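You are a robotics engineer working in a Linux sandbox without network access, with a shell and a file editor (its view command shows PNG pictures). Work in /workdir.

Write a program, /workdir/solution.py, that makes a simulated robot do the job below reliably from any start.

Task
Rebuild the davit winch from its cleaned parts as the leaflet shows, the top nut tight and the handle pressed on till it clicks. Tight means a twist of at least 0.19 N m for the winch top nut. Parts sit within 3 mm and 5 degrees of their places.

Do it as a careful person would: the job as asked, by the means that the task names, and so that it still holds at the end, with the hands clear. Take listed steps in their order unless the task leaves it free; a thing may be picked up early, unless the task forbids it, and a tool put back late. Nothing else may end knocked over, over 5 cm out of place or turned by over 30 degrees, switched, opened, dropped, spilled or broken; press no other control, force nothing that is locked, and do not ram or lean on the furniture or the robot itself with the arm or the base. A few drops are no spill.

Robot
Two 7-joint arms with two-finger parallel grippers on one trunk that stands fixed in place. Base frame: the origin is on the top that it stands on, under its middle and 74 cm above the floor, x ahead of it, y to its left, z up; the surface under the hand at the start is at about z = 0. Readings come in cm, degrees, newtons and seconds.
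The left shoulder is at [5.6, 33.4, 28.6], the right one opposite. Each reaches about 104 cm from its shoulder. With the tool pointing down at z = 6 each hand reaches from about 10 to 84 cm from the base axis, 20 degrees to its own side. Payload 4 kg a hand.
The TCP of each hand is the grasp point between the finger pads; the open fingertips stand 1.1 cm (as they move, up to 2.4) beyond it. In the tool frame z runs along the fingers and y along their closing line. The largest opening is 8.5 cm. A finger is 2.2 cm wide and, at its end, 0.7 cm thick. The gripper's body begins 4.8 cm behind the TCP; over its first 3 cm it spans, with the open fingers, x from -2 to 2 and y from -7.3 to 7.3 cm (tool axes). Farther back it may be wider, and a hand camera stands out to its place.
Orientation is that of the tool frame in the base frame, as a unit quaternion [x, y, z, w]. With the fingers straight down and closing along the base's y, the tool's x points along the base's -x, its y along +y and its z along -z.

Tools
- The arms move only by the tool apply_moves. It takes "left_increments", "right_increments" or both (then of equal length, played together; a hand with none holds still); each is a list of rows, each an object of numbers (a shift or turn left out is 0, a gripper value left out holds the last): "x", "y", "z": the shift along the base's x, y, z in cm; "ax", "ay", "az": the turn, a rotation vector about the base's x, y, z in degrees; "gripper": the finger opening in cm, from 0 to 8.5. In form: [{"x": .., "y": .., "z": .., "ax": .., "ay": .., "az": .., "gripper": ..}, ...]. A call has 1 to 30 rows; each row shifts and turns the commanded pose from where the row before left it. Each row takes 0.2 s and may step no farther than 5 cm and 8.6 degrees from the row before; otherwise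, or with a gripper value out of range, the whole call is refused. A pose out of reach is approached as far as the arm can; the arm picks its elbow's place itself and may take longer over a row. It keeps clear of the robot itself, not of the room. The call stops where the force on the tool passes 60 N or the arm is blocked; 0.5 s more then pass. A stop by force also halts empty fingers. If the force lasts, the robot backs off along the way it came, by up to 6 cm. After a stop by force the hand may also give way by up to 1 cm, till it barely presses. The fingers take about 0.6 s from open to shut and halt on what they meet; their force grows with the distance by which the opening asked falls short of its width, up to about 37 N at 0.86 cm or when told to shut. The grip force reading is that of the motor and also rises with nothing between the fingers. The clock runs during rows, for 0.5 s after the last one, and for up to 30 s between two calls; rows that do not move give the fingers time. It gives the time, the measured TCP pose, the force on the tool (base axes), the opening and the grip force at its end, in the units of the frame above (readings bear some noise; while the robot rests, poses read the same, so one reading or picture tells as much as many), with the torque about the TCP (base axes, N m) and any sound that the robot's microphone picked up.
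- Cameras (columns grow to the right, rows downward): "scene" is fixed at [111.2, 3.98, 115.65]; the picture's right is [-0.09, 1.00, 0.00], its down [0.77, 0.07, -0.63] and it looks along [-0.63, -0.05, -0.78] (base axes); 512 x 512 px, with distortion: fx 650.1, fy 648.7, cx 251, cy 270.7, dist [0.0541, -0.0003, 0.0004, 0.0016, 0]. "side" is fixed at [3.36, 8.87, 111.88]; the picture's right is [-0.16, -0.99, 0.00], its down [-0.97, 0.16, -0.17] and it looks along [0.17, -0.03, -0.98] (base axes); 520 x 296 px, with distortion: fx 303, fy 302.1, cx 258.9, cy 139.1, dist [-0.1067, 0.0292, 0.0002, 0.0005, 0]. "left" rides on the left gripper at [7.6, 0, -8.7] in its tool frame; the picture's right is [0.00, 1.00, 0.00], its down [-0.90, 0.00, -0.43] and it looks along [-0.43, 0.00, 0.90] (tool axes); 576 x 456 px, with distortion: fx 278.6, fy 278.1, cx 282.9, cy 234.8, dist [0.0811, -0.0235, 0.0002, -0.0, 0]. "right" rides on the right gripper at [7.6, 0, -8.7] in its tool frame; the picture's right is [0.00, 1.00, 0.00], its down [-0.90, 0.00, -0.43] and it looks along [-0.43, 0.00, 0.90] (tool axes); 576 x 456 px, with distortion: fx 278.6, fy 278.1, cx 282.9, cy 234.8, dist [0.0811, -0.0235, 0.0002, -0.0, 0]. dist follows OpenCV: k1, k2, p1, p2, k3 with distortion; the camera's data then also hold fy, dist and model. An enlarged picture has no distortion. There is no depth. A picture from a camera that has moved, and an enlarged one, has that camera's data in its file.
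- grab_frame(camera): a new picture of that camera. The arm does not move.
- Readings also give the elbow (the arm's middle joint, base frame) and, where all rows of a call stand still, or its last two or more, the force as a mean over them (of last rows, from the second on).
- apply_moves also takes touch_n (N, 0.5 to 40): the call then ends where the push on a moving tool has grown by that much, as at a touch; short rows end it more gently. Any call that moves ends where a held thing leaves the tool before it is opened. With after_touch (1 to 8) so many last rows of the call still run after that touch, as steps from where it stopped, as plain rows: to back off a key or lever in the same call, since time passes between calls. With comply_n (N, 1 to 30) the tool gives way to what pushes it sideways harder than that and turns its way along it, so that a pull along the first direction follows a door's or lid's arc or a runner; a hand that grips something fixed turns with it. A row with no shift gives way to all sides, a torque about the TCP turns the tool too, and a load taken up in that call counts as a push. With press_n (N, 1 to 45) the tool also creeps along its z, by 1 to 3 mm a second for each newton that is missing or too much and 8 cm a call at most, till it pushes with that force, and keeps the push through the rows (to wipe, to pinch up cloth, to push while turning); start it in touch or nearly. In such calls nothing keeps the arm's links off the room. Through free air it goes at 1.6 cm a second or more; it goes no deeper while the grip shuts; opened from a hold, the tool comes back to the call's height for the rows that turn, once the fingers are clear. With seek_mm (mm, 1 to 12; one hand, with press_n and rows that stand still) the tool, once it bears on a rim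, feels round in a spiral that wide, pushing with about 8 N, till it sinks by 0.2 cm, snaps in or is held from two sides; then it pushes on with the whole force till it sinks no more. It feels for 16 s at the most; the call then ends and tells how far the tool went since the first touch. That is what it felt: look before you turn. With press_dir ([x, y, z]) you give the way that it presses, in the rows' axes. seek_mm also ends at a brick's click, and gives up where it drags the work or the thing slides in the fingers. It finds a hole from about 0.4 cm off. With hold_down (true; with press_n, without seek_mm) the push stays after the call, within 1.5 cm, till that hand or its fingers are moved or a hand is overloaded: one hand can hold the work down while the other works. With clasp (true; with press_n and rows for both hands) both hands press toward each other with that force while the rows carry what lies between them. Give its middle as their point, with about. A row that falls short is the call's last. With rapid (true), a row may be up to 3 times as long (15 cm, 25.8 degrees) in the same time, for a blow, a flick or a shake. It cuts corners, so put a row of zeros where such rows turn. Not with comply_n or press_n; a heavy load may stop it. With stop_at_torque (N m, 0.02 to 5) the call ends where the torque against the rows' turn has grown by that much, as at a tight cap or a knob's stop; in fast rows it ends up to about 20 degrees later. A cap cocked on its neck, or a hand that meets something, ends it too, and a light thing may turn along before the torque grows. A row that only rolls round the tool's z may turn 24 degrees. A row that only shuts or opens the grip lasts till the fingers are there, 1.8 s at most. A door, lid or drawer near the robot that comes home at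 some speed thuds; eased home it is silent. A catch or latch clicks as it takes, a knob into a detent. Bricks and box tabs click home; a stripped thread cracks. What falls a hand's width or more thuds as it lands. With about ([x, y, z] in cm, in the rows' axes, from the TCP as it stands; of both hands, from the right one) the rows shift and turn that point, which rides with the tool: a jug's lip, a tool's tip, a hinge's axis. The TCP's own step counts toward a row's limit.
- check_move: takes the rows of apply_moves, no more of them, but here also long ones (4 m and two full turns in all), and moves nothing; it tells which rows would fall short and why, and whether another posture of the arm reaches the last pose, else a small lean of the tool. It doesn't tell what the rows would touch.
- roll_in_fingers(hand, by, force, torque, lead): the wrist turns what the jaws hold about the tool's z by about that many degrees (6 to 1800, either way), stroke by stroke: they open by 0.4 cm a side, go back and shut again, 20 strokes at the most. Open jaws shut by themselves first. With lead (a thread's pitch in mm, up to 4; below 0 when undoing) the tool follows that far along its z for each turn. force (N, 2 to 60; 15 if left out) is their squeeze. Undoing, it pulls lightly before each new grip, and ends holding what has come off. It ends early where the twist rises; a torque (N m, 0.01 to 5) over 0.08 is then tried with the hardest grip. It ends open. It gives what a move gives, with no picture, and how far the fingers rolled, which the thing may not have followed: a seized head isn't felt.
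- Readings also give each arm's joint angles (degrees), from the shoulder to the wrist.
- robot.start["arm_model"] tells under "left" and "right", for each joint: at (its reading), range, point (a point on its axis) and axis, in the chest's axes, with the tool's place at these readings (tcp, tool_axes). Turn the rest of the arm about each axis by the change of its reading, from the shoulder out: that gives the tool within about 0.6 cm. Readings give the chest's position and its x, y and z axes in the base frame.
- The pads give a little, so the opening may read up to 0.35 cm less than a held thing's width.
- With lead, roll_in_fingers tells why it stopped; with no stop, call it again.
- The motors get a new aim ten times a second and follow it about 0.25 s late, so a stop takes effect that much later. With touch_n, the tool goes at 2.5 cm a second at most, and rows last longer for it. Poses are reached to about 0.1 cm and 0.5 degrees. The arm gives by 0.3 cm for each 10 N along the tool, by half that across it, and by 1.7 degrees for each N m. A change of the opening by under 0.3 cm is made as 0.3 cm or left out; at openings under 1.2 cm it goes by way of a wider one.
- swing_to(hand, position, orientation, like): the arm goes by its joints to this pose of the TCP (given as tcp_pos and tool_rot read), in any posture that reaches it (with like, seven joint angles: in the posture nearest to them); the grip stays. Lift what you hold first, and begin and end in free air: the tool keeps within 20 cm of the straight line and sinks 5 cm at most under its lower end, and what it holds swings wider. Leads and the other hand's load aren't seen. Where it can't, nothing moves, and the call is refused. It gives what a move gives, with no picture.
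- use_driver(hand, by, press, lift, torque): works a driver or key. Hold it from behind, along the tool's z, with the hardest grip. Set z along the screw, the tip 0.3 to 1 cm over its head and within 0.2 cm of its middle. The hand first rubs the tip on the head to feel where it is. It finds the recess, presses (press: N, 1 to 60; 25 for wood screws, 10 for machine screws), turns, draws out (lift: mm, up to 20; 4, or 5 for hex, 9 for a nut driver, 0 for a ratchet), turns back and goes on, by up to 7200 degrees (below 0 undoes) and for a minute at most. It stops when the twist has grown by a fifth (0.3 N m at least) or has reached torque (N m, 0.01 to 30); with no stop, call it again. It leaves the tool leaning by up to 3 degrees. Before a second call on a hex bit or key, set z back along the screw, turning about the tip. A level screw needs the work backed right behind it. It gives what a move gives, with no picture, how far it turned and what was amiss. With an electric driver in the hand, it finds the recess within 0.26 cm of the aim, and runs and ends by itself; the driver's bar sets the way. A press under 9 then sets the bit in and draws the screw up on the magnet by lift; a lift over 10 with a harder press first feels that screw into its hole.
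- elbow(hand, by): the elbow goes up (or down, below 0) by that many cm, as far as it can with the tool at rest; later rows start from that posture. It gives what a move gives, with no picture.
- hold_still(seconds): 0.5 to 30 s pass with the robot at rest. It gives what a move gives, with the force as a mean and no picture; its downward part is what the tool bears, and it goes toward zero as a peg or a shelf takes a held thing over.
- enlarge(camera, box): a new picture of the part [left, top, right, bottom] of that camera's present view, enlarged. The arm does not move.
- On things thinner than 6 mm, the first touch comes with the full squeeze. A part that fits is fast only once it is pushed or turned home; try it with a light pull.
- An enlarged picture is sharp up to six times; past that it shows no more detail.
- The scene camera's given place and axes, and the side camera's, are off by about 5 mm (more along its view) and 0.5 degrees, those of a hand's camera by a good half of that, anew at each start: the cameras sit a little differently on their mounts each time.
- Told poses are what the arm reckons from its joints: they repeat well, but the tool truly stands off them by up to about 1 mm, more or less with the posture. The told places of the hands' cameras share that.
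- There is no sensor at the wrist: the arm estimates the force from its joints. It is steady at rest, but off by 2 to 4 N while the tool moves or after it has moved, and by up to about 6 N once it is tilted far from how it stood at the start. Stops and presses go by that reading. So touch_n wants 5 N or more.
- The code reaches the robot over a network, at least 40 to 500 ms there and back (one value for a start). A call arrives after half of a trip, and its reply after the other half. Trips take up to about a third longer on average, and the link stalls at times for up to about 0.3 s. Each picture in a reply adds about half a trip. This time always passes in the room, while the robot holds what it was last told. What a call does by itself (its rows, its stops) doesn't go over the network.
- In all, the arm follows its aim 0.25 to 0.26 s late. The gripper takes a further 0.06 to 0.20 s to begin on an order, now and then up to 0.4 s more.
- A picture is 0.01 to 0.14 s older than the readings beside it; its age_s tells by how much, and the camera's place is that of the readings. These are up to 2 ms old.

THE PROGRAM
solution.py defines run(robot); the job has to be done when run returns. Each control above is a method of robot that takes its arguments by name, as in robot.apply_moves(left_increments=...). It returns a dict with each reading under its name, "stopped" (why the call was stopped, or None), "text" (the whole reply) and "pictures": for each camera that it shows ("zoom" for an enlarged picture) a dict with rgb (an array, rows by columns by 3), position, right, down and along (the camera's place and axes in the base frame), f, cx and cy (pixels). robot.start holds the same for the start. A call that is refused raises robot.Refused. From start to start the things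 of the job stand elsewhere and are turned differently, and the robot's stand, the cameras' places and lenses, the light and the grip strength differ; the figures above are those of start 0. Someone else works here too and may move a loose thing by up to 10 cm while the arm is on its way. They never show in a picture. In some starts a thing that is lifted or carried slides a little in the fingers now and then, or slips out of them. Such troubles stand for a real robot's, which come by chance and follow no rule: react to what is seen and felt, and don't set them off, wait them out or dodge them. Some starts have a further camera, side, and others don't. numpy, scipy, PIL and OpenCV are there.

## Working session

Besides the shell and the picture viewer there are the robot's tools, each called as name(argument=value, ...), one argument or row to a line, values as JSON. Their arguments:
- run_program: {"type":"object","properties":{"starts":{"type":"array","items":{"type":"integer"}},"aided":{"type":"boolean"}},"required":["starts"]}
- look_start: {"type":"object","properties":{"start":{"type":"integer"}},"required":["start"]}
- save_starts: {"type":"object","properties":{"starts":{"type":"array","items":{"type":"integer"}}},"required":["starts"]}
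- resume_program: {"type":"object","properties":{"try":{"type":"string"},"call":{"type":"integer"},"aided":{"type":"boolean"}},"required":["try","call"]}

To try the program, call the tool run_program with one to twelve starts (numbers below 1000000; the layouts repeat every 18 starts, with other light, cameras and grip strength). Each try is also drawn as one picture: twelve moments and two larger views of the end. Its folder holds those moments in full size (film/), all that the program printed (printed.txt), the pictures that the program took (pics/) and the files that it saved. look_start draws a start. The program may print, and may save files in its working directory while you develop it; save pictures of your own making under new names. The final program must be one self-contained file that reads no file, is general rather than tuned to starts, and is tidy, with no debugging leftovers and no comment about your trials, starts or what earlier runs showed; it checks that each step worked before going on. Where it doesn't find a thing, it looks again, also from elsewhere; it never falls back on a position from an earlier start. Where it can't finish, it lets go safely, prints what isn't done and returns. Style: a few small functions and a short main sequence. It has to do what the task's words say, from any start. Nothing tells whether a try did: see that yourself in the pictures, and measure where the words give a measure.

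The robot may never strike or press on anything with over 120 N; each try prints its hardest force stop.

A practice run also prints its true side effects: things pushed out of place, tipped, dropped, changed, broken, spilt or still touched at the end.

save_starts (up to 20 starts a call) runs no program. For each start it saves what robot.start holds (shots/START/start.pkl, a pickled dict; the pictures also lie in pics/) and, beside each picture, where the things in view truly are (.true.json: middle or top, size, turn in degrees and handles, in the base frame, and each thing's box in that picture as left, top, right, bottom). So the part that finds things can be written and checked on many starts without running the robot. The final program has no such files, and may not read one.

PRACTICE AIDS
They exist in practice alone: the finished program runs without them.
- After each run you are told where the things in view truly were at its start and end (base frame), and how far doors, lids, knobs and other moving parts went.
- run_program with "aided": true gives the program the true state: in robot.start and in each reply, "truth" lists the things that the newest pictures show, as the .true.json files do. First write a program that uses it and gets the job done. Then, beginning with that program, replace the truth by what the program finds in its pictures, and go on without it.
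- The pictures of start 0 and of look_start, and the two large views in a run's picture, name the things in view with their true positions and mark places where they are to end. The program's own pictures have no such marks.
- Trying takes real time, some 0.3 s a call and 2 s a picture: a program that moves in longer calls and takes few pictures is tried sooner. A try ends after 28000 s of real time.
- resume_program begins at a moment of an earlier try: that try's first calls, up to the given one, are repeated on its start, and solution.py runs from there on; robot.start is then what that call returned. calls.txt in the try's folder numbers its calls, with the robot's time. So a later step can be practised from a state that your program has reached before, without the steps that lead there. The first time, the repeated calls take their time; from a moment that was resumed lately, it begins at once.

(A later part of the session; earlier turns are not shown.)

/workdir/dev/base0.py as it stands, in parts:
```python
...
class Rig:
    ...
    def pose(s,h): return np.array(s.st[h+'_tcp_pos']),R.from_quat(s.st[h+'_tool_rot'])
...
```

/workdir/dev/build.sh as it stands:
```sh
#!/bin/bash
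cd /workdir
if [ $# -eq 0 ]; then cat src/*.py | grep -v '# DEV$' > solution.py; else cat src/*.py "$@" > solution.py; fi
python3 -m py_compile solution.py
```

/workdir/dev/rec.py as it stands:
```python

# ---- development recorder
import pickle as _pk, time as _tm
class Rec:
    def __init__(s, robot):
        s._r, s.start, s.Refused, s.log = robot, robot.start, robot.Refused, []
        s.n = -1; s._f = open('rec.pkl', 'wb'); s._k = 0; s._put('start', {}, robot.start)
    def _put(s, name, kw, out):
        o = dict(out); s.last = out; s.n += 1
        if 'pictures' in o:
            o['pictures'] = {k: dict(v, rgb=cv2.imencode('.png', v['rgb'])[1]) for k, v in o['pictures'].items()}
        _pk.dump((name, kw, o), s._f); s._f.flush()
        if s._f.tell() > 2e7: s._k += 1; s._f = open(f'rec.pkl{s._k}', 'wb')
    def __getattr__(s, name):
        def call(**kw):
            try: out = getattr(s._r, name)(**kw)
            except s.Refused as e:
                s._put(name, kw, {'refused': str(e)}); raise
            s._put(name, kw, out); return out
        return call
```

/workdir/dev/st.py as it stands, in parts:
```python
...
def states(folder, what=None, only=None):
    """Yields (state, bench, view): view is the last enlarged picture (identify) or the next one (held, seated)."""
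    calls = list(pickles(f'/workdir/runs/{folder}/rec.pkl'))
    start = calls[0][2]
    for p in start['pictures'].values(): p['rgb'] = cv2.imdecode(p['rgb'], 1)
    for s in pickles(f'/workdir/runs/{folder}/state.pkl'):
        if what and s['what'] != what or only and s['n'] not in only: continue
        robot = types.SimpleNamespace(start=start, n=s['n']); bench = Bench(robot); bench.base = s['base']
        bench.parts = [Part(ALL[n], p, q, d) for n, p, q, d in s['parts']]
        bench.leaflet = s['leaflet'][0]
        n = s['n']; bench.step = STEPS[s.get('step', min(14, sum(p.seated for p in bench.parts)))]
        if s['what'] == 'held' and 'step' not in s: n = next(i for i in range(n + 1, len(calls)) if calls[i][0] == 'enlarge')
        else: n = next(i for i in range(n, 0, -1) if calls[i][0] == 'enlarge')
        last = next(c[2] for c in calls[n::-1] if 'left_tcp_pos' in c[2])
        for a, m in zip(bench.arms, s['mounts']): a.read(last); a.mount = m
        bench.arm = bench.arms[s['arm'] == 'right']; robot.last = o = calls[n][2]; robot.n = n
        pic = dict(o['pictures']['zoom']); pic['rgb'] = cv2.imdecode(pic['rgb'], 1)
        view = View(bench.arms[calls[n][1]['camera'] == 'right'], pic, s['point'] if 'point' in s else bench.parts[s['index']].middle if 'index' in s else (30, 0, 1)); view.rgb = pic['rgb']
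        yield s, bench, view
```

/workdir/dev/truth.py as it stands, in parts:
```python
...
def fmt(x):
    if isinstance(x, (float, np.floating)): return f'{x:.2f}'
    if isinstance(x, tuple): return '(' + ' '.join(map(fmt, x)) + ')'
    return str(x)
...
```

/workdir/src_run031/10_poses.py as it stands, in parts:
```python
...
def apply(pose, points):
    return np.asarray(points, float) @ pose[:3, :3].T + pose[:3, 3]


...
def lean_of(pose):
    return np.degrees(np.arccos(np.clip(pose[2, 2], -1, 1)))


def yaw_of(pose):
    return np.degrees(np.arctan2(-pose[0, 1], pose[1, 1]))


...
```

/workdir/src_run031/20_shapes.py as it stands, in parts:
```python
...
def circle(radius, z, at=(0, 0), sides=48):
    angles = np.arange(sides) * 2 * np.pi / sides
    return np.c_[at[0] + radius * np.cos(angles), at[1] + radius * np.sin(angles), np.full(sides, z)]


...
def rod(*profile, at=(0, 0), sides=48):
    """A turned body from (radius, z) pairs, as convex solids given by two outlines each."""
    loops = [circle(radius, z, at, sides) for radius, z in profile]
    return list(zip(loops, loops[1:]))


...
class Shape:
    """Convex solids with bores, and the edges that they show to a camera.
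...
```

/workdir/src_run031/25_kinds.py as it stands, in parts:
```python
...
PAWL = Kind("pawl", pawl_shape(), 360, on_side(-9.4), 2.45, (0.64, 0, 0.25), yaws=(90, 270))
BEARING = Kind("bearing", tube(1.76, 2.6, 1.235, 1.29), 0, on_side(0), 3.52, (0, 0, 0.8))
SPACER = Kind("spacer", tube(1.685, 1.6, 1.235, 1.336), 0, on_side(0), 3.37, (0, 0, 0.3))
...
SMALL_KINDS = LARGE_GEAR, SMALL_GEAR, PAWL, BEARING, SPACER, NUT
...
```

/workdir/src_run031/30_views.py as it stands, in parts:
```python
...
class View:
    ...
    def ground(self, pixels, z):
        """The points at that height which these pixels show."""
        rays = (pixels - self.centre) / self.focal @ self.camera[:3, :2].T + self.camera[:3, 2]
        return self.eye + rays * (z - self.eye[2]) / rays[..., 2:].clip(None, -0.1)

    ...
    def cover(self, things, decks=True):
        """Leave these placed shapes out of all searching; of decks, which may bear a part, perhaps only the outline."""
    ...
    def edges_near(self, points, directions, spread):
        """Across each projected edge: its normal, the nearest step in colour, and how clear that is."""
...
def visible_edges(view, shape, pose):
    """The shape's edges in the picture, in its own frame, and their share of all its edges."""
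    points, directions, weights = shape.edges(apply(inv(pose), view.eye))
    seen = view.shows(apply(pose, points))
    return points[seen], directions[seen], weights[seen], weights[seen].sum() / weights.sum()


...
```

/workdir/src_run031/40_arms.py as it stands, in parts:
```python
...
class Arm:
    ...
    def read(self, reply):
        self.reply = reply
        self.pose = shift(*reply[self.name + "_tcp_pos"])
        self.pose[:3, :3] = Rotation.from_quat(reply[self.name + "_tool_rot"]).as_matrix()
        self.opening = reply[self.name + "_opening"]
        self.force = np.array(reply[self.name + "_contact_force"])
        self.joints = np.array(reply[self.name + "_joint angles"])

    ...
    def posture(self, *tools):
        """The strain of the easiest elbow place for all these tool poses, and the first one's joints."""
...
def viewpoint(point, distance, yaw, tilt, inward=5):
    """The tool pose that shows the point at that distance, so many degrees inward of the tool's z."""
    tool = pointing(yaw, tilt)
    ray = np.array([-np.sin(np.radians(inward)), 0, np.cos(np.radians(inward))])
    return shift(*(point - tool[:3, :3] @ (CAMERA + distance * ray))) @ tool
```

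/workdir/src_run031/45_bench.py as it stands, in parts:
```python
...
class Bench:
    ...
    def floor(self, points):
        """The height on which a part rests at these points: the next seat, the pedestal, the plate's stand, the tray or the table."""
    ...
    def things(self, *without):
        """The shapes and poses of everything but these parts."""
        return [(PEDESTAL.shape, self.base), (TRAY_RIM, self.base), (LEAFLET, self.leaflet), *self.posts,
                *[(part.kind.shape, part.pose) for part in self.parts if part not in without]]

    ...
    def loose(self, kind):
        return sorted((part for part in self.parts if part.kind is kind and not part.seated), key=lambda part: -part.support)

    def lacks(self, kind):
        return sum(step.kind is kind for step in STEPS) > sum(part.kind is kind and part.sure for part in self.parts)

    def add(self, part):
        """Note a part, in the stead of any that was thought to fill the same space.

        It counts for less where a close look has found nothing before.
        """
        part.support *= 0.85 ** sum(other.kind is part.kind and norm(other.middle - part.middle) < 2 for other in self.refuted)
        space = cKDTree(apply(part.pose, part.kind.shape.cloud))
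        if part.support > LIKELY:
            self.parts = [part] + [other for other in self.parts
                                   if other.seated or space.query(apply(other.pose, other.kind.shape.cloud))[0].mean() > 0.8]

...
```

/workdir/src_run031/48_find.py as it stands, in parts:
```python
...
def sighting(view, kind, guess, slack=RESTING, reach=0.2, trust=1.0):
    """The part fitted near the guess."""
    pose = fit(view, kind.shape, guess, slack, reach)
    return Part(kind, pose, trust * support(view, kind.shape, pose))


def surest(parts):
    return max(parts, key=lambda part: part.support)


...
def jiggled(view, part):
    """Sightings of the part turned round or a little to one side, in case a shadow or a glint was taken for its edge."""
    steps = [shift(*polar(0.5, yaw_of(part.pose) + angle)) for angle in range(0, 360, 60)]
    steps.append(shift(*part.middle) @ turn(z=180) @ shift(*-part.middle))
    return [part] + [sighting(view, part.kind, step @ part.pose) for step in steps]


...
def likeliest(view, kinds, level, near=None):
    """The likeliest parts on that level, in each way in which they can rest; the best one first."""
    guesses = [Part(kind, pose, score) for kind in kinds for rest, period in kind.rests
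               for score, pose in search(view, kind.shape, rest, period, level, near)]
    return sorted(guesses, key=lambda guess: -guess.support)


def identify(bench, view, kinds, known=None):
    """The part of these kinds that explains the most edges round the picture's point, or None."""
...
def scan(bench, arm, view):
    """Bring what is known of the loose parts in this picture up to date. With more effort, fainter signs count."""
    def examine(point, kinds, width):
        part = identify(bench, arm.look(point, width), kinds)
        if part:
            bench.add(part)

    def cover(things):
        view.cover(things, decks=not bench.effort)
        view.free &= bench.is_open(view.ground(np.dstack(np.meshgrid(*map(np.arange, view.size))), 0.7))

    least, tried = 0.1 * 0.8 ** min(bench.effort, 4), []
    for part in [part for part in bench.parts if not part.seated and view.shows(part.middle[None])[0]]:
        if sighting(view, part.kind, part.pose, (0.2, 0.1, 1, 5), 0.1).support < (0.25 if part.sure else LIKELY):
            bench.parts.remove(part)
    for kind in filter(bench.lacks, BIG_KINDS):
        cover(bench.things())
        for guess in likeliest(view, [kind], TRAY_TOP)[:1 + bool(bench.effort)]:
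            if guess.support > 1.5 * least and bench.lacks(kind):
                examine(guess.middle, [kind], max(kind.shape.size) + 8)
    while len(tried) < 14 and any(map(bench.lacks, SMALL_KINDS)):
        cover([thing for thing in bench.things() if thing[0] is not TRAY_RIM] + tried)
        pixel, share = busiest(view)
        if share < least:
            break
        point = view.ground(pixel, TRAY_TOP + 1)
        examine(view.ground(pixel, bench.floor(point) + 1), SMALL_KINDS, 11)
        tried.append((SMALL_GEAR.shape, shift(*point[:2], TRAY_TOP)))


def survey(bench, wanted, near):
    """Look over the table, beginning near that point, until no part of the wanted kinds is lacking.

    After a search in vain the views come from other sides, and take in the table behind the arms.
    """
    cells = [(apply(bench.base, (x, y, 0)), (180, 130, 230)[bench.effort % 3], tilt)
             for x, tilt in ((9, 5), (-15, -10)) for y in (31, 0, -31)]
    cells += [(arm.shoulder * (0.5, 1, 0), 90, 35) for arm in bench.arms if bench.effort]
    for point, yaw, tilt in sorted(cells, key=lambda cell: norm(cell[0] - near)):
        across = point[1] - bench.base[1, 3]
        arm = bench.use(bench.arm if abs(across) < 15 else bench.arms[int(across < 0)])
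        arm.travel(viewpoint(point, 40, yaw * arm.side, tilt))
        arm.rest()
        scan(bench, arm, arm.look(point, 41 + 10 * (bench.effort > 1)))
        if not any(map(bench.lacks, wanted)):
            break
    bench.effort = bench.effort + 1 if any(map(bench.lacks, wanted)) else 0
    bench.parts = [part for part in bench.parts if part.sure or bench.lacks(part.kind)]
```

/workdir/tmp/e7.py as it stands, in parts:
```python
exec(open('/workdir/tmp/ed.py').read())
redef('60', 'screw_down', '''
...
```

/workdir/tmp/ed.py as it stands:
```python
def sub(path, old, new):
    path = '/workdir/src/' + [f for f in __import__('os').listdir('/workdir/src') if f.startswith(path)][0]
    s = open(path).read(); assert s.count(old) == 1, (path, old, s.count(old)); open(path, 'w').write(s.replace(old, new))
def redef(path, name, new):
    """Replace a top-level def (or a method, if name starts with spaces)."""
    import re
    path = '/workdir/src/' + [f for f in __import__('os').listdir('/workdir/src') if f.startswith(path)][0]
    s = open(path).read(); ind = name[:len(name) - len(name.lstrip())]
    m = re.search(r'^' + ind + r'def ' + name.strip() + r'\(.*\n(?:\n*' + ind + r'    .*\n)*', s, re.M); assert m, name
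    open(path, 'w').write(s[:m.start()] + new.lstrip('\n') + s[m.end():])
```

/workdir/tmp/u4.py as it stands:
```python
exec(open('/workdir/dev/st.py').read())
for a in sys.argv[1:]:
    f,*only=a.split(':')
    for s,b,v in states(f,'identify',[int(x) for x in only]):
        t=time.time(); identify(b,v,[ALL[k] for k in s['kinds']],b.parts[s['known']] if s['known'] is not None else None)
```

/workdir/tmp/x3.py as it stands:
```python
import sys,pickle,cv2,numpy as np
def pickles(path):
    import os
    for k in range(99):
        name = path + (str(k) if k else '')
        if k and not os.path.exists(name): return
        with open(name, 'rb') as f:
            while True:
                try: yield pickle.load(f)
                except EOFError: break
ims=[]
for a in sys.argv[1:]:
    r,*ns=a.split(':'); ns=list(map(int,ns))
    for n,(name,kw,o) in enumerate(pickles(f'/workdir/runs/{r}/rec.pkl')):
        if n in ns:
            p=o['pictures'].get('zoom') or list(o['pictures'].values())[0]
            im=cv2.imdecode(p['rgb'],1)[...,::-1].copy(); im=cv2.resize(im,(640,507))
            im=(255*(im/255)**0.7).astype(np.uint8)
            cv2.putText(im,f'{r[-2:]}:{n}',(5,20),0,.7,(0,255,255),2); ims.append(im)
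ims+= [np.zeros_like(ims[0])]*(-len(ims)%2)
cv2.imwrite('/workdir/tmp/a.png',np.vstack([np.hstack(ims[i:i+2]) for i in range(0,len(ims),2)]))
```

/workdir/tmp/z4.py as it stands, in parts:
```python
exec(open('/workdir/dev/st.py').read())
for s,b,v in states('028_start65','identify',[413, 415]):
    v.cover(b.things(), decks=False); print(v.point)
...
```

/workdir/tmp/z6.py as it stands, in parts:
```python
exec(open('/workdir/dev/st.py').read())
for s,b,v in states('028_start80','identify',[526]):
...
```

View /workdir/runs/031_start71/film.png

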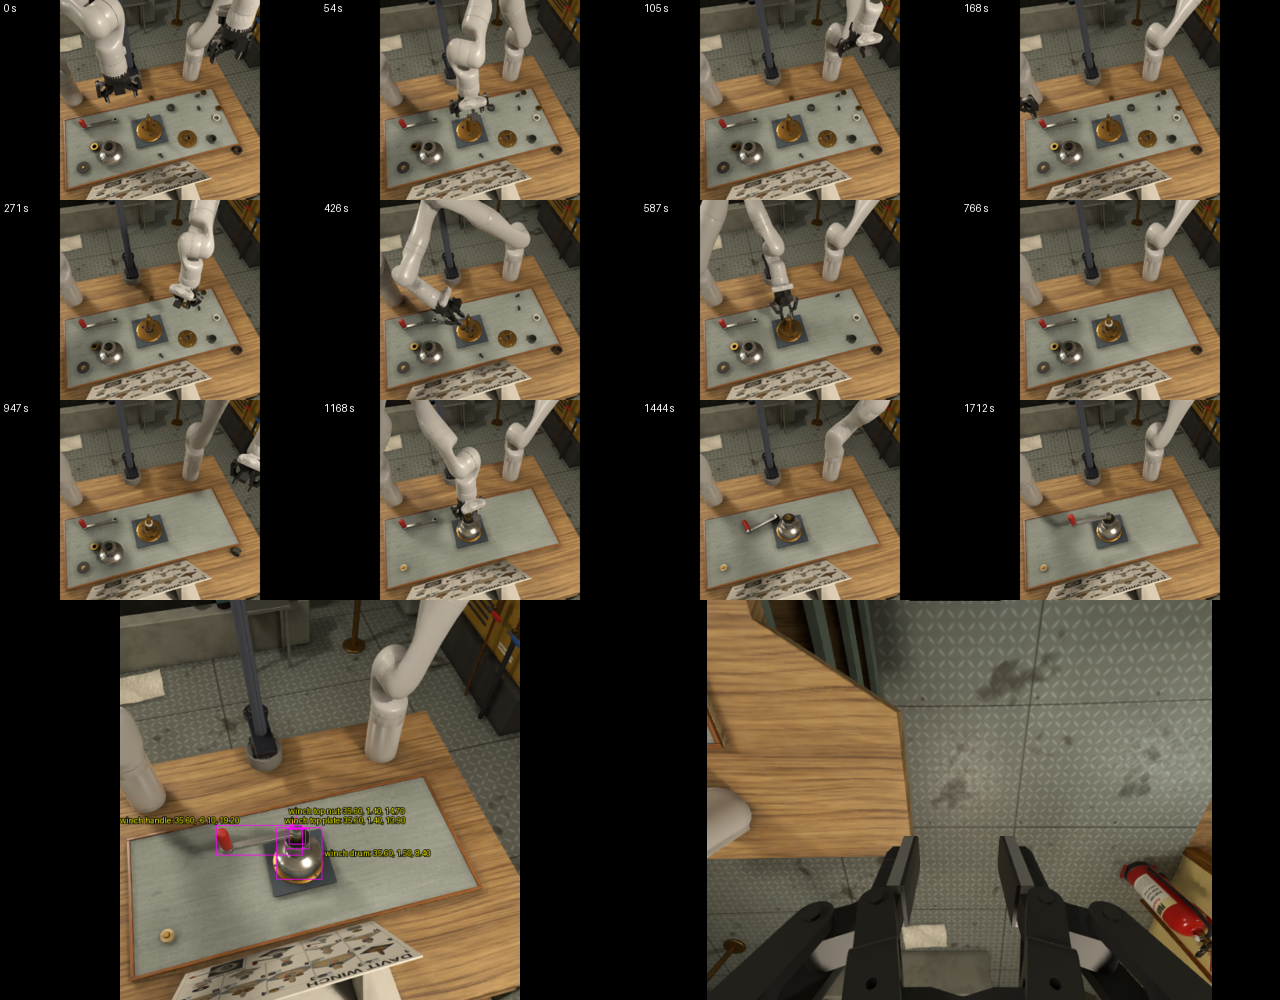

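```bash
cd /workdir && for r in 63 69 71 72; do grep -B7 -h "not in the fingers" runs/031_start$r/log.txt | cut -c1-175 | grep -v "^    play [a-z]* 1 {} .* None $" ; echo; done; grep -v '^    play' runs/031_start71/log.txt | sed -n '/call 399/,/gripped/p' | cut -c1-180 | head -40
```

```text
    play right 4 {'touch_n': 14} 222.80 [15.82 18.63  5.01] [2.1 0.9 0.9] 4.81 None 
    play right 4 {'touch_n': 9} 226.10 [15.9  18.67  2.75] [1.7 2.1 2.8] 4.81 None 
  gripped 3.80 4.10
    play right 3 {'touch_n': 25} 228.80 [15.77 18.75  4.97] [2.9 1.3 1.2] 0.00 stopped in row 3 (right hand): the held thing left the tool; the commanded pose is now the measu
TROUBLE the large gear is not in the fingers call 106
--
    play right 4 {'touch_n': 9} 276.90 [15.74 18.61  2.78] [2.1 0.4 1.6] 4.83 None 
  gripped 3.89 4.10
    play right 3 {'touch_n': 25} 280.00 [15.73 18.62  5.01] [3.3 0.4 0.3] 3.89 None 
    play right 4 {} 281.60 [15.69 18.6  22.09] [1.6 0.5 0.9] 3.89 None 
    play right 5 {} 283.20 [23.76 25.3  21.93] [2.4 1.8 0.7] 0.00 stopped in row 4 (right hand): the held thing left the tool; the commanded pose is now the measured one thud
TROUBLE the large gear is not in the fingers call 131
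--
    play right 4 {'touch_n': 9} 816.40 [17.16 25.2   3.2 ] [1.9 1.3 4.2] 3.19 None 
  gripped 2.35 2.38
    play right 3 {'touch_n': 25} 819.20 [17.16 25.06  5.5 ] [2.6 0.5 2.8] 2.35 None 
    play right 4 {} 821.30 [17.2  25.   21.95] [0.8 1.3 3.2] 2.35 None 
    play right 5 {} 823.20 [27.49 24.51 21.97] [1.8 1.4 3.8] 0.00 stopped in row 5 (right hand): the held thing left the tool; the commanded pose is now the measured one thud
TROUBLE the pawl is not in the fingers call 377

    play right 12 {'touch_n': 20} 775.50 [27.53 32.05 10.34] [-0.8  0.5 -0.6] 3.24 None 
  found 360 pawl 0.69 [27.56 31.25  1.9 ] lean 0 yaw -89 None | pawl:0.69 pawl:0.66 pawl:0.33 ev 4.53
    play right 4 {'touch_n': 14} 783.10 [27.55 32.07  6.58] [-1.1  0.9  0.3] 1.96 None 
    play right 4 {'touch_n': 9} 785.50 [27.6  32.05  4.38] [-0.6  1.1  0.2] 1.96 None 
TROUBLE the pawl is not in the fingers call 364

    play left 4 {'touch_n': 9} 785.40 [55.39 38.31  2.99] [ 1.  -2.1  3.2] 4.22 None 
  gripped 3.49 3.52
    play left 3 {'touch_n': 25} 788.40 [55.38 38.3   5.19] [ 0.5 -1.6  2.3] 3.49 None 
    play left 4 {} 789.80 [55.37 38.34 21.84] [-0.7 -1.4  1.2] 0.00 stopped in row 4 (left hand): the held thing left the tool; the commanded pose is now the measured one thud
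TROUBLE the bearing is not in the fingers call 399
--
    play left 4 {'touch_n': 9} 1403.40 [ 25.54 -20.19   3.89] [ 1.7 -1.8  4.2] 2.53 None 
  gripped 1.66 1.72
    play left 3 {'touch_n': 25} 1406.40 [ 25.63 -20.17   6.13] [ 2.1 -0.8  1.3] 1.66 None 
    play left 6 {} 1408.30 [ 25.62 -20.16  29.01] [ 0.5 -1.3  1.2] 1.66 None 
    play left 6 {} 1410.20 [35.06 -5.88 28.99] [ 1.3 -1.6  1. ] 0.00 stopped in row 6 (left hand): the held thing left the tool; the commanded pose is now the measured one thu
LOST the handle is not in the fingers call 691 [35.06 -5.88 28.99]

    play right 13 {'touch_n': 20} 279.20 [35.99 20.52  9.73] [0.9 2.8 1.4] 4.91 None 
  found 132 small gear 0.77 [35.02 21.07  1.9 ] lean 0 yaw 13 None | small g:0.77 small g:0.77 small gL:0.12 ev 9.19
    play right 4 {'touch_n': 14} 287.60 [36.01 20.44  6.01] [-0.2  0.9  1.9] 3.41 None 
    play right 4 {'touch_n': 9} 289.90 [36.03 20.46  3.87] [-0.2  2.  -0.3] 3.41 None 
TROUBLE the small gear is not in the fingers call 136

TROUBLE the bearing is not in the fingers call 399
  found 406 top nut 0.44 [55.55 37.69  1.74] lean 90 yaw -168 None | top nutL:0.44 top nutL:0.44 top nutL:0.41 large g:0.14 small gL:0.44 bearing:0.15 spacer:0.18 pawlL:0.50 ev 6.9
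  reject 407 pawl 0.24 [53.87 39.16  0.83] lean 97 yaw 167 None | pawlL:0.19 spacerL:0.13 pawlL:0.18 spacer:0.08 large g:0.06 top nut:0.06 bearing:0.08 small g:0.07 pawl:0.08 ev -0
  found 408 top nut 0.49 [56.22 36.86  1.74] lean 90 yaw 128 None | top nutL:0.49 top nutL:0.47 small gL:0.53 large g:0.10 spacer:0.18 top nut:0.14 bearingL:0.40 pawl:0.29 ev 7.49
  reject 409 pawl 0.18 [37.57 44.89  0.48] lean 90 yaw 1 None | pawlL:0.18 spacerL:0.15 pawlL:0.13 large g:0.03 spacer:0.04 top nut:0.04 bearing:0.04 small g:0.04 pawl:0.07 ev -0.5
  found 410 top nut 0.42 [55.61 37.74  1.74] lean 90 yaw 131 None | top nutL:0.42 top nutL:0.29 bearingL:0.42 large g:0.11 top nut:0.16 spacer:0.23 small g:0.21 bearingL:0.40 pawl:
  reject 411 spacer 0.38 [55.99 37.03  1.68] lean 90 yaw -44 None | spacerL:0.38 bearingL:0.43 bearingL:0.42 top nut:0.15 small g:0.09 large g:0.14 spacer:0.17 pawl:0.27 ev 1.89
  reject 412 pawl 0.14 [28.77 44.69  0.76] lean 97 yaw -150 None | pawlL:0.13 spacerL:0.11 pawlL:0.09 large g:0.04 spacer:0.04 top nut:0.04 bearing:0.05 small g:0.07 pawl:0.05 ev -
  reject 417 pawl 0.16 [17.47 42.79  0.67] lean 104 yaw 131 None | pawlL:0.14 pawl:0.15 bearingL:0.13 large g:0.05 spacer:0.06 top nut:0.06 bearing:0.06 small g:0.06 ev -0.66
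  reject 432 pawl 0.18 [ 49.9  -40.13   0.88] lean 104 yaw 56 None | pawlL:0.17 pawlL:0.16 bearingL:0.14 large g:0.07 spacer:0.09 top nut:0.09 bearing:0.07 small g:0.08 pawl:0.11 e
  reject 433 pawl 0.19 [ 30.45 -40.82   0.48] lean 90 yaw 3 None | pawlL:0.19 pawlL:0.18 bearingL:0.12 large g:0.06 top nut:0.06 spacer:0.07 bearing:0.07 small g:0.05 pawl:0.09 ev 
  reject 434 pawl 0.23 [ 37.6  -40.77   0.48] lean 90 yaw -1 None | pawlL:0.23 bearingL:0.18 pawlL:0.17 large g:0.07 spacer:0.08 top nut:0.07 bearing:0.07 small g:0.06 pawl:0.12 ev
  reject 435 pawl 0.22 [ 49.27 -40.73   0.48] lean 90 yaw -179 None | pawlL:0.22 pawlL:0.17 bearingL:0.16 large g:0.06 spacer:0.08 bearing:0.07 top nut:0.07 small g:0.07 pawl:0.11 
  reject 436 pawl 0.22 [ 37.6  -40.78   0.48] lean 90 yaw 1 None | pawlL:0.22 pawlL:0.22 bearingL:0.16 large g:0.07 spacer:0.07 top nut:0.05 bearing:0.07 small g:0.07 pawl:0.11 ev 
  reject 441 pawl 0.25 [ 18.   -35.34   0.67] lean 108 yaw -62 None | pawlL:0.17 pawlL:0.20 spacerL:0.18 large g:0.06 spacer:0.05 top nut:0.06 bearing:0.07 small g:0.06 pawl:0.09 e
TROUBLE no bearing is within reach call 441
  reject 446 pawl 0.31 [ 17.82 -37.69   0.62] lean 76 yaw -129 None | pawlL:0.22 pawlL:0.17 spacerL:0.14 large g:0.06 top nut:0.07 spacer:0.07 bearing:0.08 small g:0.07 pawl:0.11 e
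  reject 447 pawl 0.20 [ 29.98 -40.64   0.48] lean 90 yaw -179 None | pawlL:0.20 spacerL:0.21 bearingL:0.19 large g:0.06 spacer:0.08 bearing:0.06 top nut:0.07 small g:0.06 pawl:0.1
  reject 448 pawl 0.18 [ 35.48 -40.66   0.48] lean 90 yaw -178 None | pawlL:0.18 pawlL:0.12 bearingL:0.14 large g:0.07 top nut:0.07 spacer:0.09 bearing:0.08 small g:0.06 pawl:0.11 
  reject 449 pawl 0.20 [ 29.97 -40.63   0.48] lean 90 yaw -179 None | bearingL:0.22 spacerL:0.22 pawlL:0.20 large g:0.07 top nut:0.07 spacer:0.08 bearing:0.07 small g:0.07 pawl:0.1
  reject 450 pawl 0.19 [ 28.62 -40.66   0.48] lean 90 yaw -178 None | pawlL:0.19 pawlL:0.15 spacerL:0.16 top nut:0.06 large g:0.06 spacer:0.07 bearing:0.09 small g:0.07 pawl:0.10 e
  reject 456 pawl 0.22 [ 17.44 -38.83   0.73] lean 69 yaw 71 None | pawlL:0.17 pawlL:0.17 spacerL:0.17 large g:0.07 top nut:0.07 spacer:0.10 small g:0.07 bearing:0.16 pawl:0.12 ev 
  reject 461 pawl 0.32 [ 49.87 -39.47   0.62] lean 103 yaw 38 None | pawlL:0.17 bearingL:0.17 spacerL:0.18 large g:0.08 spacer:0.07 top nut:0.08 bearing:0.08 small g:0.07 pawl:0.12
  reject 462 pawl 0.21 [ 49.33 -40.73   0.48] lean 90 yaw 179 None | spacerL:0.21 pawlL:0.21 pawlL:0.17 large g:0.07 spacer:0.08 bearing:0.07 top nut:0.08 small g:0.06 pawl:0.13 ev
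  reject 463 pawl 0.21 [ 37.62 -40.79   0.48] lean 90 yaw 2 None | pawlL:0.21 bearingL:0.17 pawl:0.15 large g:0.06 spacer:0.07 top nut:0.07 bearing:0.06 small g:0.06 ev -0.38
  reject 464 pawl 0.20 [ 34.27 -40.81   0.48] lean 90 yaw 0 None | pawlL:0.20 pawlL:0.19 spacerL:0.15 large g:0.06 spacer:0.07 top nut:0.07 bearing:0.07 small g:0.06 pawl:0.10 ev -
  reject 465 pawl 0.21 [ 37.62 -40.79   0.48] lean 90 yaw 2 None | pawlL:0.20 pawlL:0.21 bearingL:0.18 large g:0.06 spacer:0.07 top nut:0.07 bearing:0.07 small g:0.06 pawl:0.12 ev 
  reject 480 pawl 0.35 [17.97 39.43  0.8 ] lean 103 yaw -121 None | pawlL:0.23 spacerL:0.14 pawlL:0.15 large g:0.06 spacer:0.05 top nut:0.06 bearing:0.06 small g:0.08 pawl:0.13 ev 
  reject 481 pawl 0.09 [37.31 44.53  0.48] lean 90 yaw -180 None | pawlL:0.09 pawlL:0.08 pawl:0.06 large g:0.03 top nut:0.03 spacer:0.03 small g:0.03 bearing:0.05 ev -1.47
  found 486 top nut 0.44 [55.56 37.76  1.74] lean 90 yaw 129 None | top nutL:0.44 top nutL:0.44 top nutL:0.44 large g:0.12 small gL:0.45 bearingL:0.63 spacer:0.20 pawlL:0.51 ev 7.1
  found 487 top nut 0.50 [56.28 36.96  1.74] lean 90 yaw 129 None | top nutL:0.50 top nutL:0.46 small gL:0.58 large g:0.12 top nut:0.14 spacer:0.21 bearingL:0.40 pawl:0.25 ev 7.83
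  reject 488 large gear 0.29 [55.15 37.58  2.12] lean 96 yaw 144 None | large gL:0.21 pawlL:0.19 bearingL:0.20 large g:0.10 spacer:0.09 top nut:0.09 bearing:0.08 pawl:0.10 small g:
  reject 489 pawl 0.19 [37.61 44.81  0.69] lean 94 yaw -153 None | pawlL:0.19 spacerL:0.12 pawlL:0.15 large g:0.04 spacer:0.04 top nut:0.04 bearing:0.03 small g:0.04 pawl:0.07 ev -
  found 490 bearing 0.65 [56.04 37.24  1.75] lean 90 yaw 42 None | large gL:0.37 bearingL:0.65 large gL:0.36 large g:0.13 spacer:0.14 top nut:0.18 small g:0.23 pawl:0.31 ev 5.39
PLAN aside bearing left 4.75 [56.04 37.24  1.75] tilt 10 w 3.52 yaw 129 90 [43.62 33.06  4.23] call 490 t 937.30
  found 495 bearing 0.65 [56.06 37.19  1.72] lean 90 yaw -140 None | bearingL:0.65 bearingL:0.65 bearingL:0.38 ev 6.43
  gripped 3.49 3.52
```

```bash
cd /workdir && cat > tmp/z7.py <<'EOF'
exec(open('/workdir/dev/st.py').read())
for f, ns in ('028_start65', [415, 489, 493]), ('031_start71', [490, 495]):
  for s,b,v in states(f,'identify',ns):
    p = identify(b, v, [BEARING], b.parts[s['known']] if s['known'] is not None else None)
    out = []
    for z in list(np.arange(-0.1, 0.55, 0.05)) + list(np.arange(2.1, 2.75, 0.05)):
        sh = Shape(rod((1.76, -0.2), (1.76, 2.8)), marks=[circle(1.76, z)], plain=True)
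        pts, d, w, _ = visible_edges(v, sh, p.pose); k = abs(d[:, 2]) < 0.1
        c = v.edges_near(apply(p.pose, pts[k]), d[k] @ p.pose[:3, :3].T, 1.5)[2]
        out.append(f'{z:.2f}:{np.average(c, weights=w[k]):.2f}')
    print(' '.join(out))
EOF
OMP_NUM_THREADS=1 python3 tmp/z7.py | cut -c1-300
```

```text
  found 415 bearing 0.66 [34.56 30.22  2.95] lean 90 yaw -153 None | bearingL:0.66 bearingL:0.35 bearing:0.20 ev 5.58
-0.10:0.05 -0.05:0.42 0.00:0.95 0.05:0.30 0.10:0.03 0.15:0.02 0.20:0.04 0.25:0.33 0.30:0.61 0.35:0.65 0.40:0.25 0.45:0.08 0.50:0.03 2.10:0.02 2.15:0.02 2.20:0.08 2.25:0.44 2.30:0.54 2.35:0.18 2.40:0.02 2.45:0.01 2.50:0.02 2.55:0.29 2.60:0.83 2.65:0.44 2.70:0.64
  found 489 bearing 0.75 [34.62 30.15  2.95] lean 90 yaw 179 None | bearingL:0.75 bearingL:0.75 bearing:0.20 ev 6.79
-0.10:0.06 -0.05:0.23 0.00:0.96 0.05:0.18 0.10:0.03 0.15:0.03 0.20:0.03 0.25:0.20 0.30:0.76 0.35:0.70 0.40:0.22 0.45:0.05 0.50:0.03 2.10:0.02 2.15:0.03 2.20:0.03 2.25:0.40 2.30:0.53 2.35:0.09 2.40:0.01 2.45:0.02 2.50:0.02 2.55:0.13 2.60:0.86 2.65:0.15 2.70:0.54
  found 493 bearing 0.68 [34.55 30.2   2.95] lean 90 yaw -179 None | bearingL:0.68 bearingL:0.68 bearingL:0.41 ev 6.80
-0.10:0.36 -0.05:0.55 0.00:0.79 0.05:0.36 0.10:0.15 0.15:0.13 0.20:0.15 0.25:0.45 0.30:0.90 0.35:0.54 0.40:0.35 0.45:0.33 0.50:0.21 2.10:0.10 2.15:0.10 2.20:0.12 2.25:0.37 2.30:0.68 2.35:0.22 2.40:0.09 2.45:0.09 2.50:0.10 2.55:0.24 2.60:0.64 2.65:0.20 2.70:0.08
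  found 490 bearing 0.65 [56.04 37.24  1.75] lean 90 yaw 42 None | bearingL:0.65 bearingL:0.41 bearing:0.22 ev 5.39
-0.10:0.03 -0.05:0.17 0.00:0.92 0.05:0.16 0.10:0.02 0.15:0.03 0.20:0.04 0.25:0.20 0.30:0.65 0.35:0.65 0.40:0.11 0.45:0.02 0.50:0.01 2.10:0.01 2.15:0.01 2.20:0.07 2.25:0.53 2.30:0.53 2.35:0.16 2.40:0.03 2.45:0.02 2.50:0.01 2.55:0.19 2.60:0.81 2.65:0.52 2.70:0.76
  found 495 bearing 0.65 [56.06 37.19  1.72] lean 90 yaw -140 None | bearingL:0.65 bearingL:0.65 bearingL:0.38 ev 6.43
-0.10:0.16 -0.05:0.31 0.00:0.87 0.05:0.57 0.10:0.20 0.15:0.15 0.20:0.16 0.25:0.32 0.30:0.87 0.35:0.66 0.40:0.38 0.45:0.27 0.50:0.22 2.10:0.12 2.15:0.13 2.20:0.14 2.25:0.39 2.30:0.74 2.35:0.26 2.40:0.13 2.45:0.10 2.50:0.10 2.55:0.23 2.60:0.59 2.65:0.20 2.70:0.09
```

```bash
cd /workdir && cat > tmp/e8.py <<'EOF'
exec(open('/workdir/tmp/ed.py').read())
redef('20', 'tube', '''
def tube(radius, height, bore, mouth, bands=()):
    rims = [circle(mouth, height)] + ([circle(bore, height + bore - mouth)] if mouth > bore + 0.07 else [])
    return Shape(rod((radius, 0), (radius, height)), [(0, 0, mouth)], rims + [circle(radius, z) for z in bands], [circle(bore, 0)])
''')
sub('25', "tube(1.76, 2.6, 1.235, 1.29)", "tube(1.76, 2.6, 1.235, 1.29, (0.32, 2.28))")
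EOF
python3 tmp/e8.py; export OMP_NUM_THREADS=1; python3 tmp/u4.py 028_start65:413:415:489:493:398:511:528 031_start71:406:408:410:411:486:487:488:490:495 | cut -c1-200; grep -h "found.* bearing 0" runs/031_start7[01]/log.txt | cut -c1-70
```

```text
  found 398 bearing 0.80 [33.14 32.33  2.49] lean 0 yaw -176 None | bearing:0.80 bearing:0.79 bearingL:0.25 ev 17.09
  found 413 bearing 0.64 [34.56 30.22  2.95] lean 90 yaw -138 None | bearingL:0.64 top nutL:0.34 pawlL:0.59 large g:0.15 top nut:0.13 small g:0.12 spacer:0.26 ev 7.42
  found 415 bearing 0.62 [34.56 30.22  2.95] lean 90 yaw -151 None | bearingL:0.62 top nutL:0.35 top nutL:0.35 large g:0.13 top nut:0.15 small g:0.14 pawlL:0.59 spacerL:0.42 ev 7.07
  found 489 bearing 0.71 [34.62 30.15  2.95] lean 90 yaw 62 None | bearingL:0.71 bearingL:0.71 top nutL:0.33 large g:0.13 spacerL:0.41 top nut:0.13 small g:0.11 pawl:0.30 ev 8.88
  found 493 bearing 0.67 [34.55 30.2   2.96] lean 90 yaw -167 None | bearingL:0.67 bearingL:0.46 bearingL:0.43 ev 9.49
  found 511 bearing 0.72 [31.96 23.5   2.53] lean 0 yaw -1 None | bearing:0.72 bearing:0.69 bearingL:0.21 ev 14.99
  found 528 bearing 0.82 [35.05 -5.03 11.99] lean 0 yaw -1 None | bearing:0.82 bearing:0.81 bearingL:0.13 ev 14.66
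  found 406 top nut 0.44 [55.55 37.69  1.74] lean 90 yaw -168 None | top nutL:0.44 top nutL:0.44 top nutL:0.41 large g:0.14 small gL:0.44 spacer:0.18 bearing:0.20 pawlL:0.50 ev 6.91
  found 408 top nut 0.49 [56.22 36.86  1.74] lean 90 yaw 128 None | top nutL:0.49 top nutL:0.47 small gL:0.53 large g:0.10 spacer:0.18 top nut:0.14 pawl:0.29 bearing:0.22 ev 7.49
  found 410 top nut 0.42 [55.61 37.74  1.74] lean 90 yaw 131 None | top nutL:0.42 top nutL:0.29 small gL:0.36 large g:0.11 bearing:0.15 top nut:0.16 spacer:0.23 small g:0.21 pawl:0.32 ev 5.67
  reject 411 spacer 0.38 [55.99 37.03  1.68] lean 90 yaw -44 None | spacerL:0.38 bearingL:0.36 bearingL:0.36 top nut:0.15 small g:0.09 large g:0.14 spacer:0.17 bearing:0.24 pawl:0.27 ev 1.89
  found 486 top nut 0.44 [55.56 37.76  1.74] lean 90 yaw 129 None | top nutL:0.44 top nutL:0.44 bearingL:0.60 large g:0.12 small gL:0.45 spacer:0.20 pawlL:0.51 ev 7.11
  found 487 top nut 0.50 [56.28 36.96  1.74] lean 90 yaw 129 None | top nutL:0.50 top nutL:0.46 small gL:0.58 large g:0.12 top nut:0.14 spacer:0.21 bearing:0.23 pawl:0.25 ev 7.83
  reject 488 large gear 0.29 [55.15 37.58  2.12] lean 96 yaw 144 None | large gL:0.21 pawlL:0.19 spacerL:0.21 large g:0.10 bearing:0.08 spacer:0.09 top nut:0.09 pawl:0.10 small g:0.14 ev 0.99
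  found 490 bearing 0.62 [56.04 37.24  1.75] lean 90 yaw 41 None | bearingL:0.62 large gL:0.37 large gL:0.36 large g:0.13 spacer:0.14 top nut:0.18 small g:0.23 pawl:0.31 ev 7.04
  found 495 bearing 0.69 [56.06 37.19  1.73] lean 90 yaw -140 None | bearingL:0.69 bearingL:0.38 bearingL:0.32 ev 10.18
  found 45 bearing 0.80 [54.9  32.83  1.29] lean 0 yaw 0 None | bearin
  found 48 bearing 0.65 [42.19 31.69  2.5 ] lean 0 yaw 1 None | bearin
  found 334 bearing 0.88 [42.35 31.9   2.49] lean 0 yaw 2 None | beari
  found 352 bearing 0.81 [35.5   1.33  7.77] lean 0 yaw 0 None | beari
  found 387 bearing 0.70 [54.92 33.12  1.33] lean 0 yaw 0 None | beari
  found 405 bearing 0.76 [35.39  1.37 12.01] lean 0 yaw 180 None | bea
  found 45 bearing 0.79 [55.41 38.31  1.28] lean 0 yaw -178 None | bea
  found 48 bearing 0.75 [47.71 28.82  2.5 ] lean 0 yaw -1 None | beari
  found 337 bearing 0.88 [47.7  28.88  2.51] lean 0 yaw -1 None | bear
  found 359 bearing 0.87 [35.63  1.49  7.78] lean 0 yaw 179 None | bea
  found 392 bearing 0.70 [55.4  38.29  1.22] lean 0 yaw 2 None | beari
  found 490 bearing 0.65 [56.04 37.24  1.75] lean 90 yaw 42 None | lar
  found 495 bearing 0.65 [56.06 37.19  1.72] lean 90 yaw -140 None | b
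  found 512 bearing 0.81 [43.59 32.29  2.41] lean 0 yaw 3 None | beari
  found 535 bearing 0.79 [35.56  1.4  11.94] lean 0 yaw -16 None | bea
```

```bash
cd /workdir && cat > tmp/z4.py <<'EOF'
exec(open('/workdir/dev/st.py').read())
for s,b,v in states('031_start71','identify',[406,408,410,486,487]):
    v.cover(b.things(), decks=False); print(v.point, v.cell)
    for g in likeliest(v, [BEARING], b.floor(v.point), v.point):
        p = sighting(v, BEARING, g.pose); print(fmt(g.support), g.middle, round(lean_of(g.pose)), round(yaw_of(g.pose)), g.pose[:3,2], '->', fmt(p.support), p.middle, p.pose[:3,2], fmt(surest(jiggled(v,p)).support))
EOF
OMP_NUM_THREADS=1 python3 tmp/z4.py; python3 tmp/x3.py 031_start71:406:408
```

```text
[55.15 37.82  1.  ] 0.06
0.47 [54.83 36.68  1.76] 90 34 [ 0.56 -0.83  0.  ] -> 0.36 [54.81 36.66  1.76] [ 0.58 -0.81  0.  ] 0.36
0.46 [54.83 36.68  1.76] 90 -141 [-0.63  0.77  0.  ] -> 0.31 [54.82 36.68  1.76] [-0.6  0.8  0. ] 0.36
0.28 [55.91 36.98  1.3 ] 0 0 [0. 0. 1.] -> 0.20 [55.93 36.95  1.3 ] [-0. -0.  1.] 0.20
[56.   35.52  1.  ] 0.06
0.41 [54.75 36.62  1.76] 90 -147 [-0.54  0.84  0.  ] -> 0.35 [54.74 36.62  1.76] [-0.58  0.81  0.  ] 0.36
0.35 [54.81 36.68  1.76] 90 34 [ 0.56 -0.83  0.  ] -> 0.38 [54.81 36.66  1.76] [ 0.58 -0.81  0.  ] 0.38
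0.19 [55.95 36.86  1.3 ] 0 0 [0. 0. 1.] -> 0.19 [55.93 36.91  1.3 ] [ 0. -0.  1.] 0.21
[56.97 39.08  1.  ] 0.06
0.38 [54.77 36.66  1.76] 90 34 [ 0.56 -0.83  0.  ] -> 0.38 [54.81 36.67  1.76] [ 0.59 -0.81  0.  ] 0.38
0.37 [54.71 36.6   1.76] 90 -141 [-0.63  0.77  0.  ] -> 0.34 [54.78 36.64  1.76] [-0.6  0.8 -0. ] 0.37
0.15 [55.13 36.66  1.3 ] 0 0 [0. 0. 1.] -> 0.14 [55.1  36.68  1.3 ] [-0.  0.  1.] 0.19
[54.85 37.7   1.  ] 0.06
0.46 [56.09 37.29  1.76] 90 41 [ 0.66 -0.75  0.  ] -> 0.59 [56.04 37.24  1.76] [ 0.63 -0.78 -0.  ] 0.60
0.45 [56.03 37.23  1.76] 90 -141 [-0.63  0.77  0.  ] -> 0.60 [56.03 37.23  1.76] [-0.63  0.78 -0.  ] 0.60
0.27 [55.85 36.93  1.3 ] 0 0 [0. 0. 1.] -> 0.21 [55.86 36.93  1.3 ] [ 0. -0.  1.] 0.21
[56.17 35.62  1.  ] 0.06
0.42 [54.74 36.63  1.76] 90 -147 [-0.54  0.84  0.  ] -> 0.28 [54.7  36.62  1.76] [-0.58  0.81  0.  ] 0.33
0.34 [54.8  36.69  1.76] 90 34 [ 0.56 -0.83  0.  ] -> 0.36 [54.82 36.71  1.76] [ 0.59 -0.81  0.  ] 0.36
0.21 [56.06 36.99  1.3 ] 0 0 [0. 0. 1.] -> 0.21 [56.02 37.03  1.3 ] [0. 0. 1.] 0.21
0.19 [55.16 36.39  1.3 ] 0 0 [0. 0. 1.] -> 0.18 [55.1  36.41  1.3 ] [0. 0. 1.] 0.19
```

View /workdir/tmp/a.png

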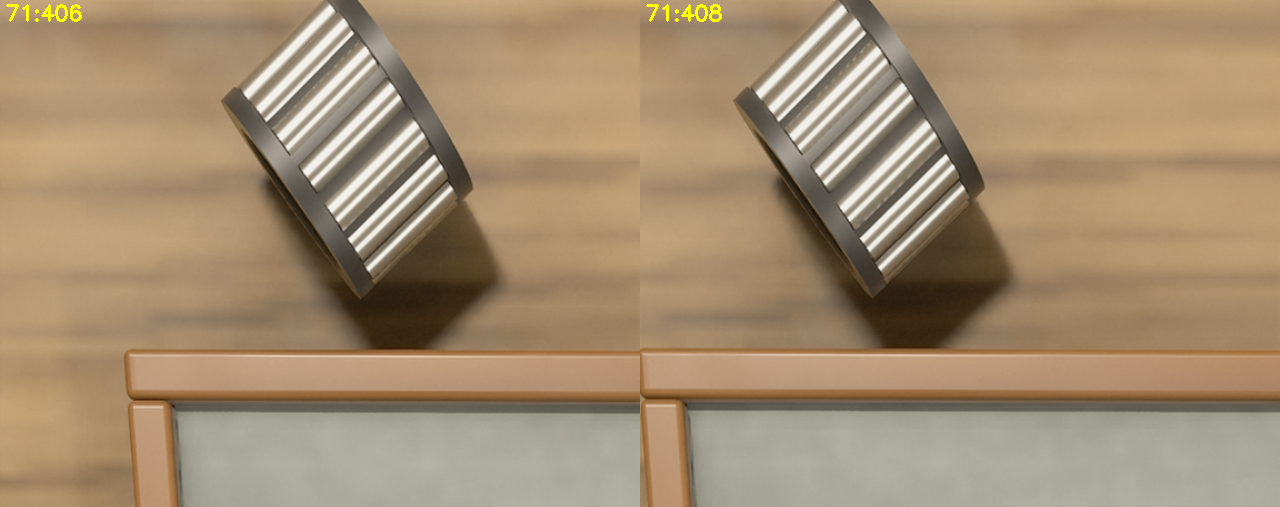

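```bash
cd /workdir && cat > tmp/e9.py <<'EOF'
exec(open('/workdir/tmp/ed.py').read())
sub('48', "examine(view.ground(pixel, bench.floor(point) + 1), SMALL_KINDS, 11)", "examine(view.ground(pixel, bench.floor(point) + 1), [kind for kind in SMALL_KINDS if bench.may_be_at(kind, point)], 11)")
sub('45', "    def add(self, part):", '''    def may_be_at(self, kind, point):
        """Whether a part of this kind is lacking, or was last seen near enough to have been moved there."""
        return self.lacks(kind) or any(norm(part.middle - point) < 15 for part in self.loose(kind))

    def add(self, part):''')
sub('48', """    cells += [(arm.shoulder * (0.5, 1, 0), 90, 35) for arm in bench.arms if bench.effort]
""", """    for arm in bench.arms if bench.effort else []:
        cells += [(arm.shoulder * (0.5, 1, 0), 90, 35), (apply(bench.base, (25, 33 * arm.side, 0)), 180, 25)]
""")
sub('48', "and take in the table behind the arms.", "and take in the table's corners.")
EOF
python3 tmp/e9.py; cat > tmp/z8.py <<'EOF'
exec(open('/workdir/dev/st.py').read())
for s,b,v in states('031_start71','identify',[406]):
    for bx, by in (35.6,1.4), (35.6,6.4), (35.6,-8.6), (30.6,-8.6), (37,0):
        for arm in b.arms:
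            t = viewpoint(np.array([bx+25, by+33*arm.side, 1.2]), 40, 180*arm.side, 25); print(t[:3,3], *arm.posture(t))
EOF
python3 tmp/z8.py; dev/build.sh dev/rec.py dev/truth.py
```

```text
[43.71 34.4  27.69] 0.0 [ -3.25  -4.16  -0.   122.25  -2.28  36.97   4.77]
[ 43.71 -31.6   27.69] 0.0 [  3.25  -4.16   0.   122.23   2.28  36.99  -4.77]
[43.71 39.4  27.69] 0.0 [-14.56  -3.06  -0.   121.25  -9.95  37.94  21.12]
[ 43.71 -26.6   27.69] 0.0 [ 14.56  -3.07   0.   121.24   9.94  37.95 -21.11]
[43.71 24.4  27.69] 0.0 [ 19.24  -2.17   0.   120.42  12.87  38.69 -27.66]
[ 43.71 -41.6   27.69] 0.0 [-19.24  -2.17  -0.   120.41 -12.86  38.71  27.65]
[38.71 24.4  27.69] 0.0 [ 23.64  -8.88   0.   126.16  15.1   40.59 -33.22]
[ 38.71 -41.6   27.69] 0.0 [-23.64  -8.89  -0.   126.15 -15.09  40.6   33.21]
[45.11 33.   27.69] 0.0 [ -0.    -2.25   0.   120.5   -0.    36.75   0.  ]
[ 45.11 -33.    27.69] 0.0 [  0.    -2.25  -0.   120.48  -0.    36.77   0.  ]
```

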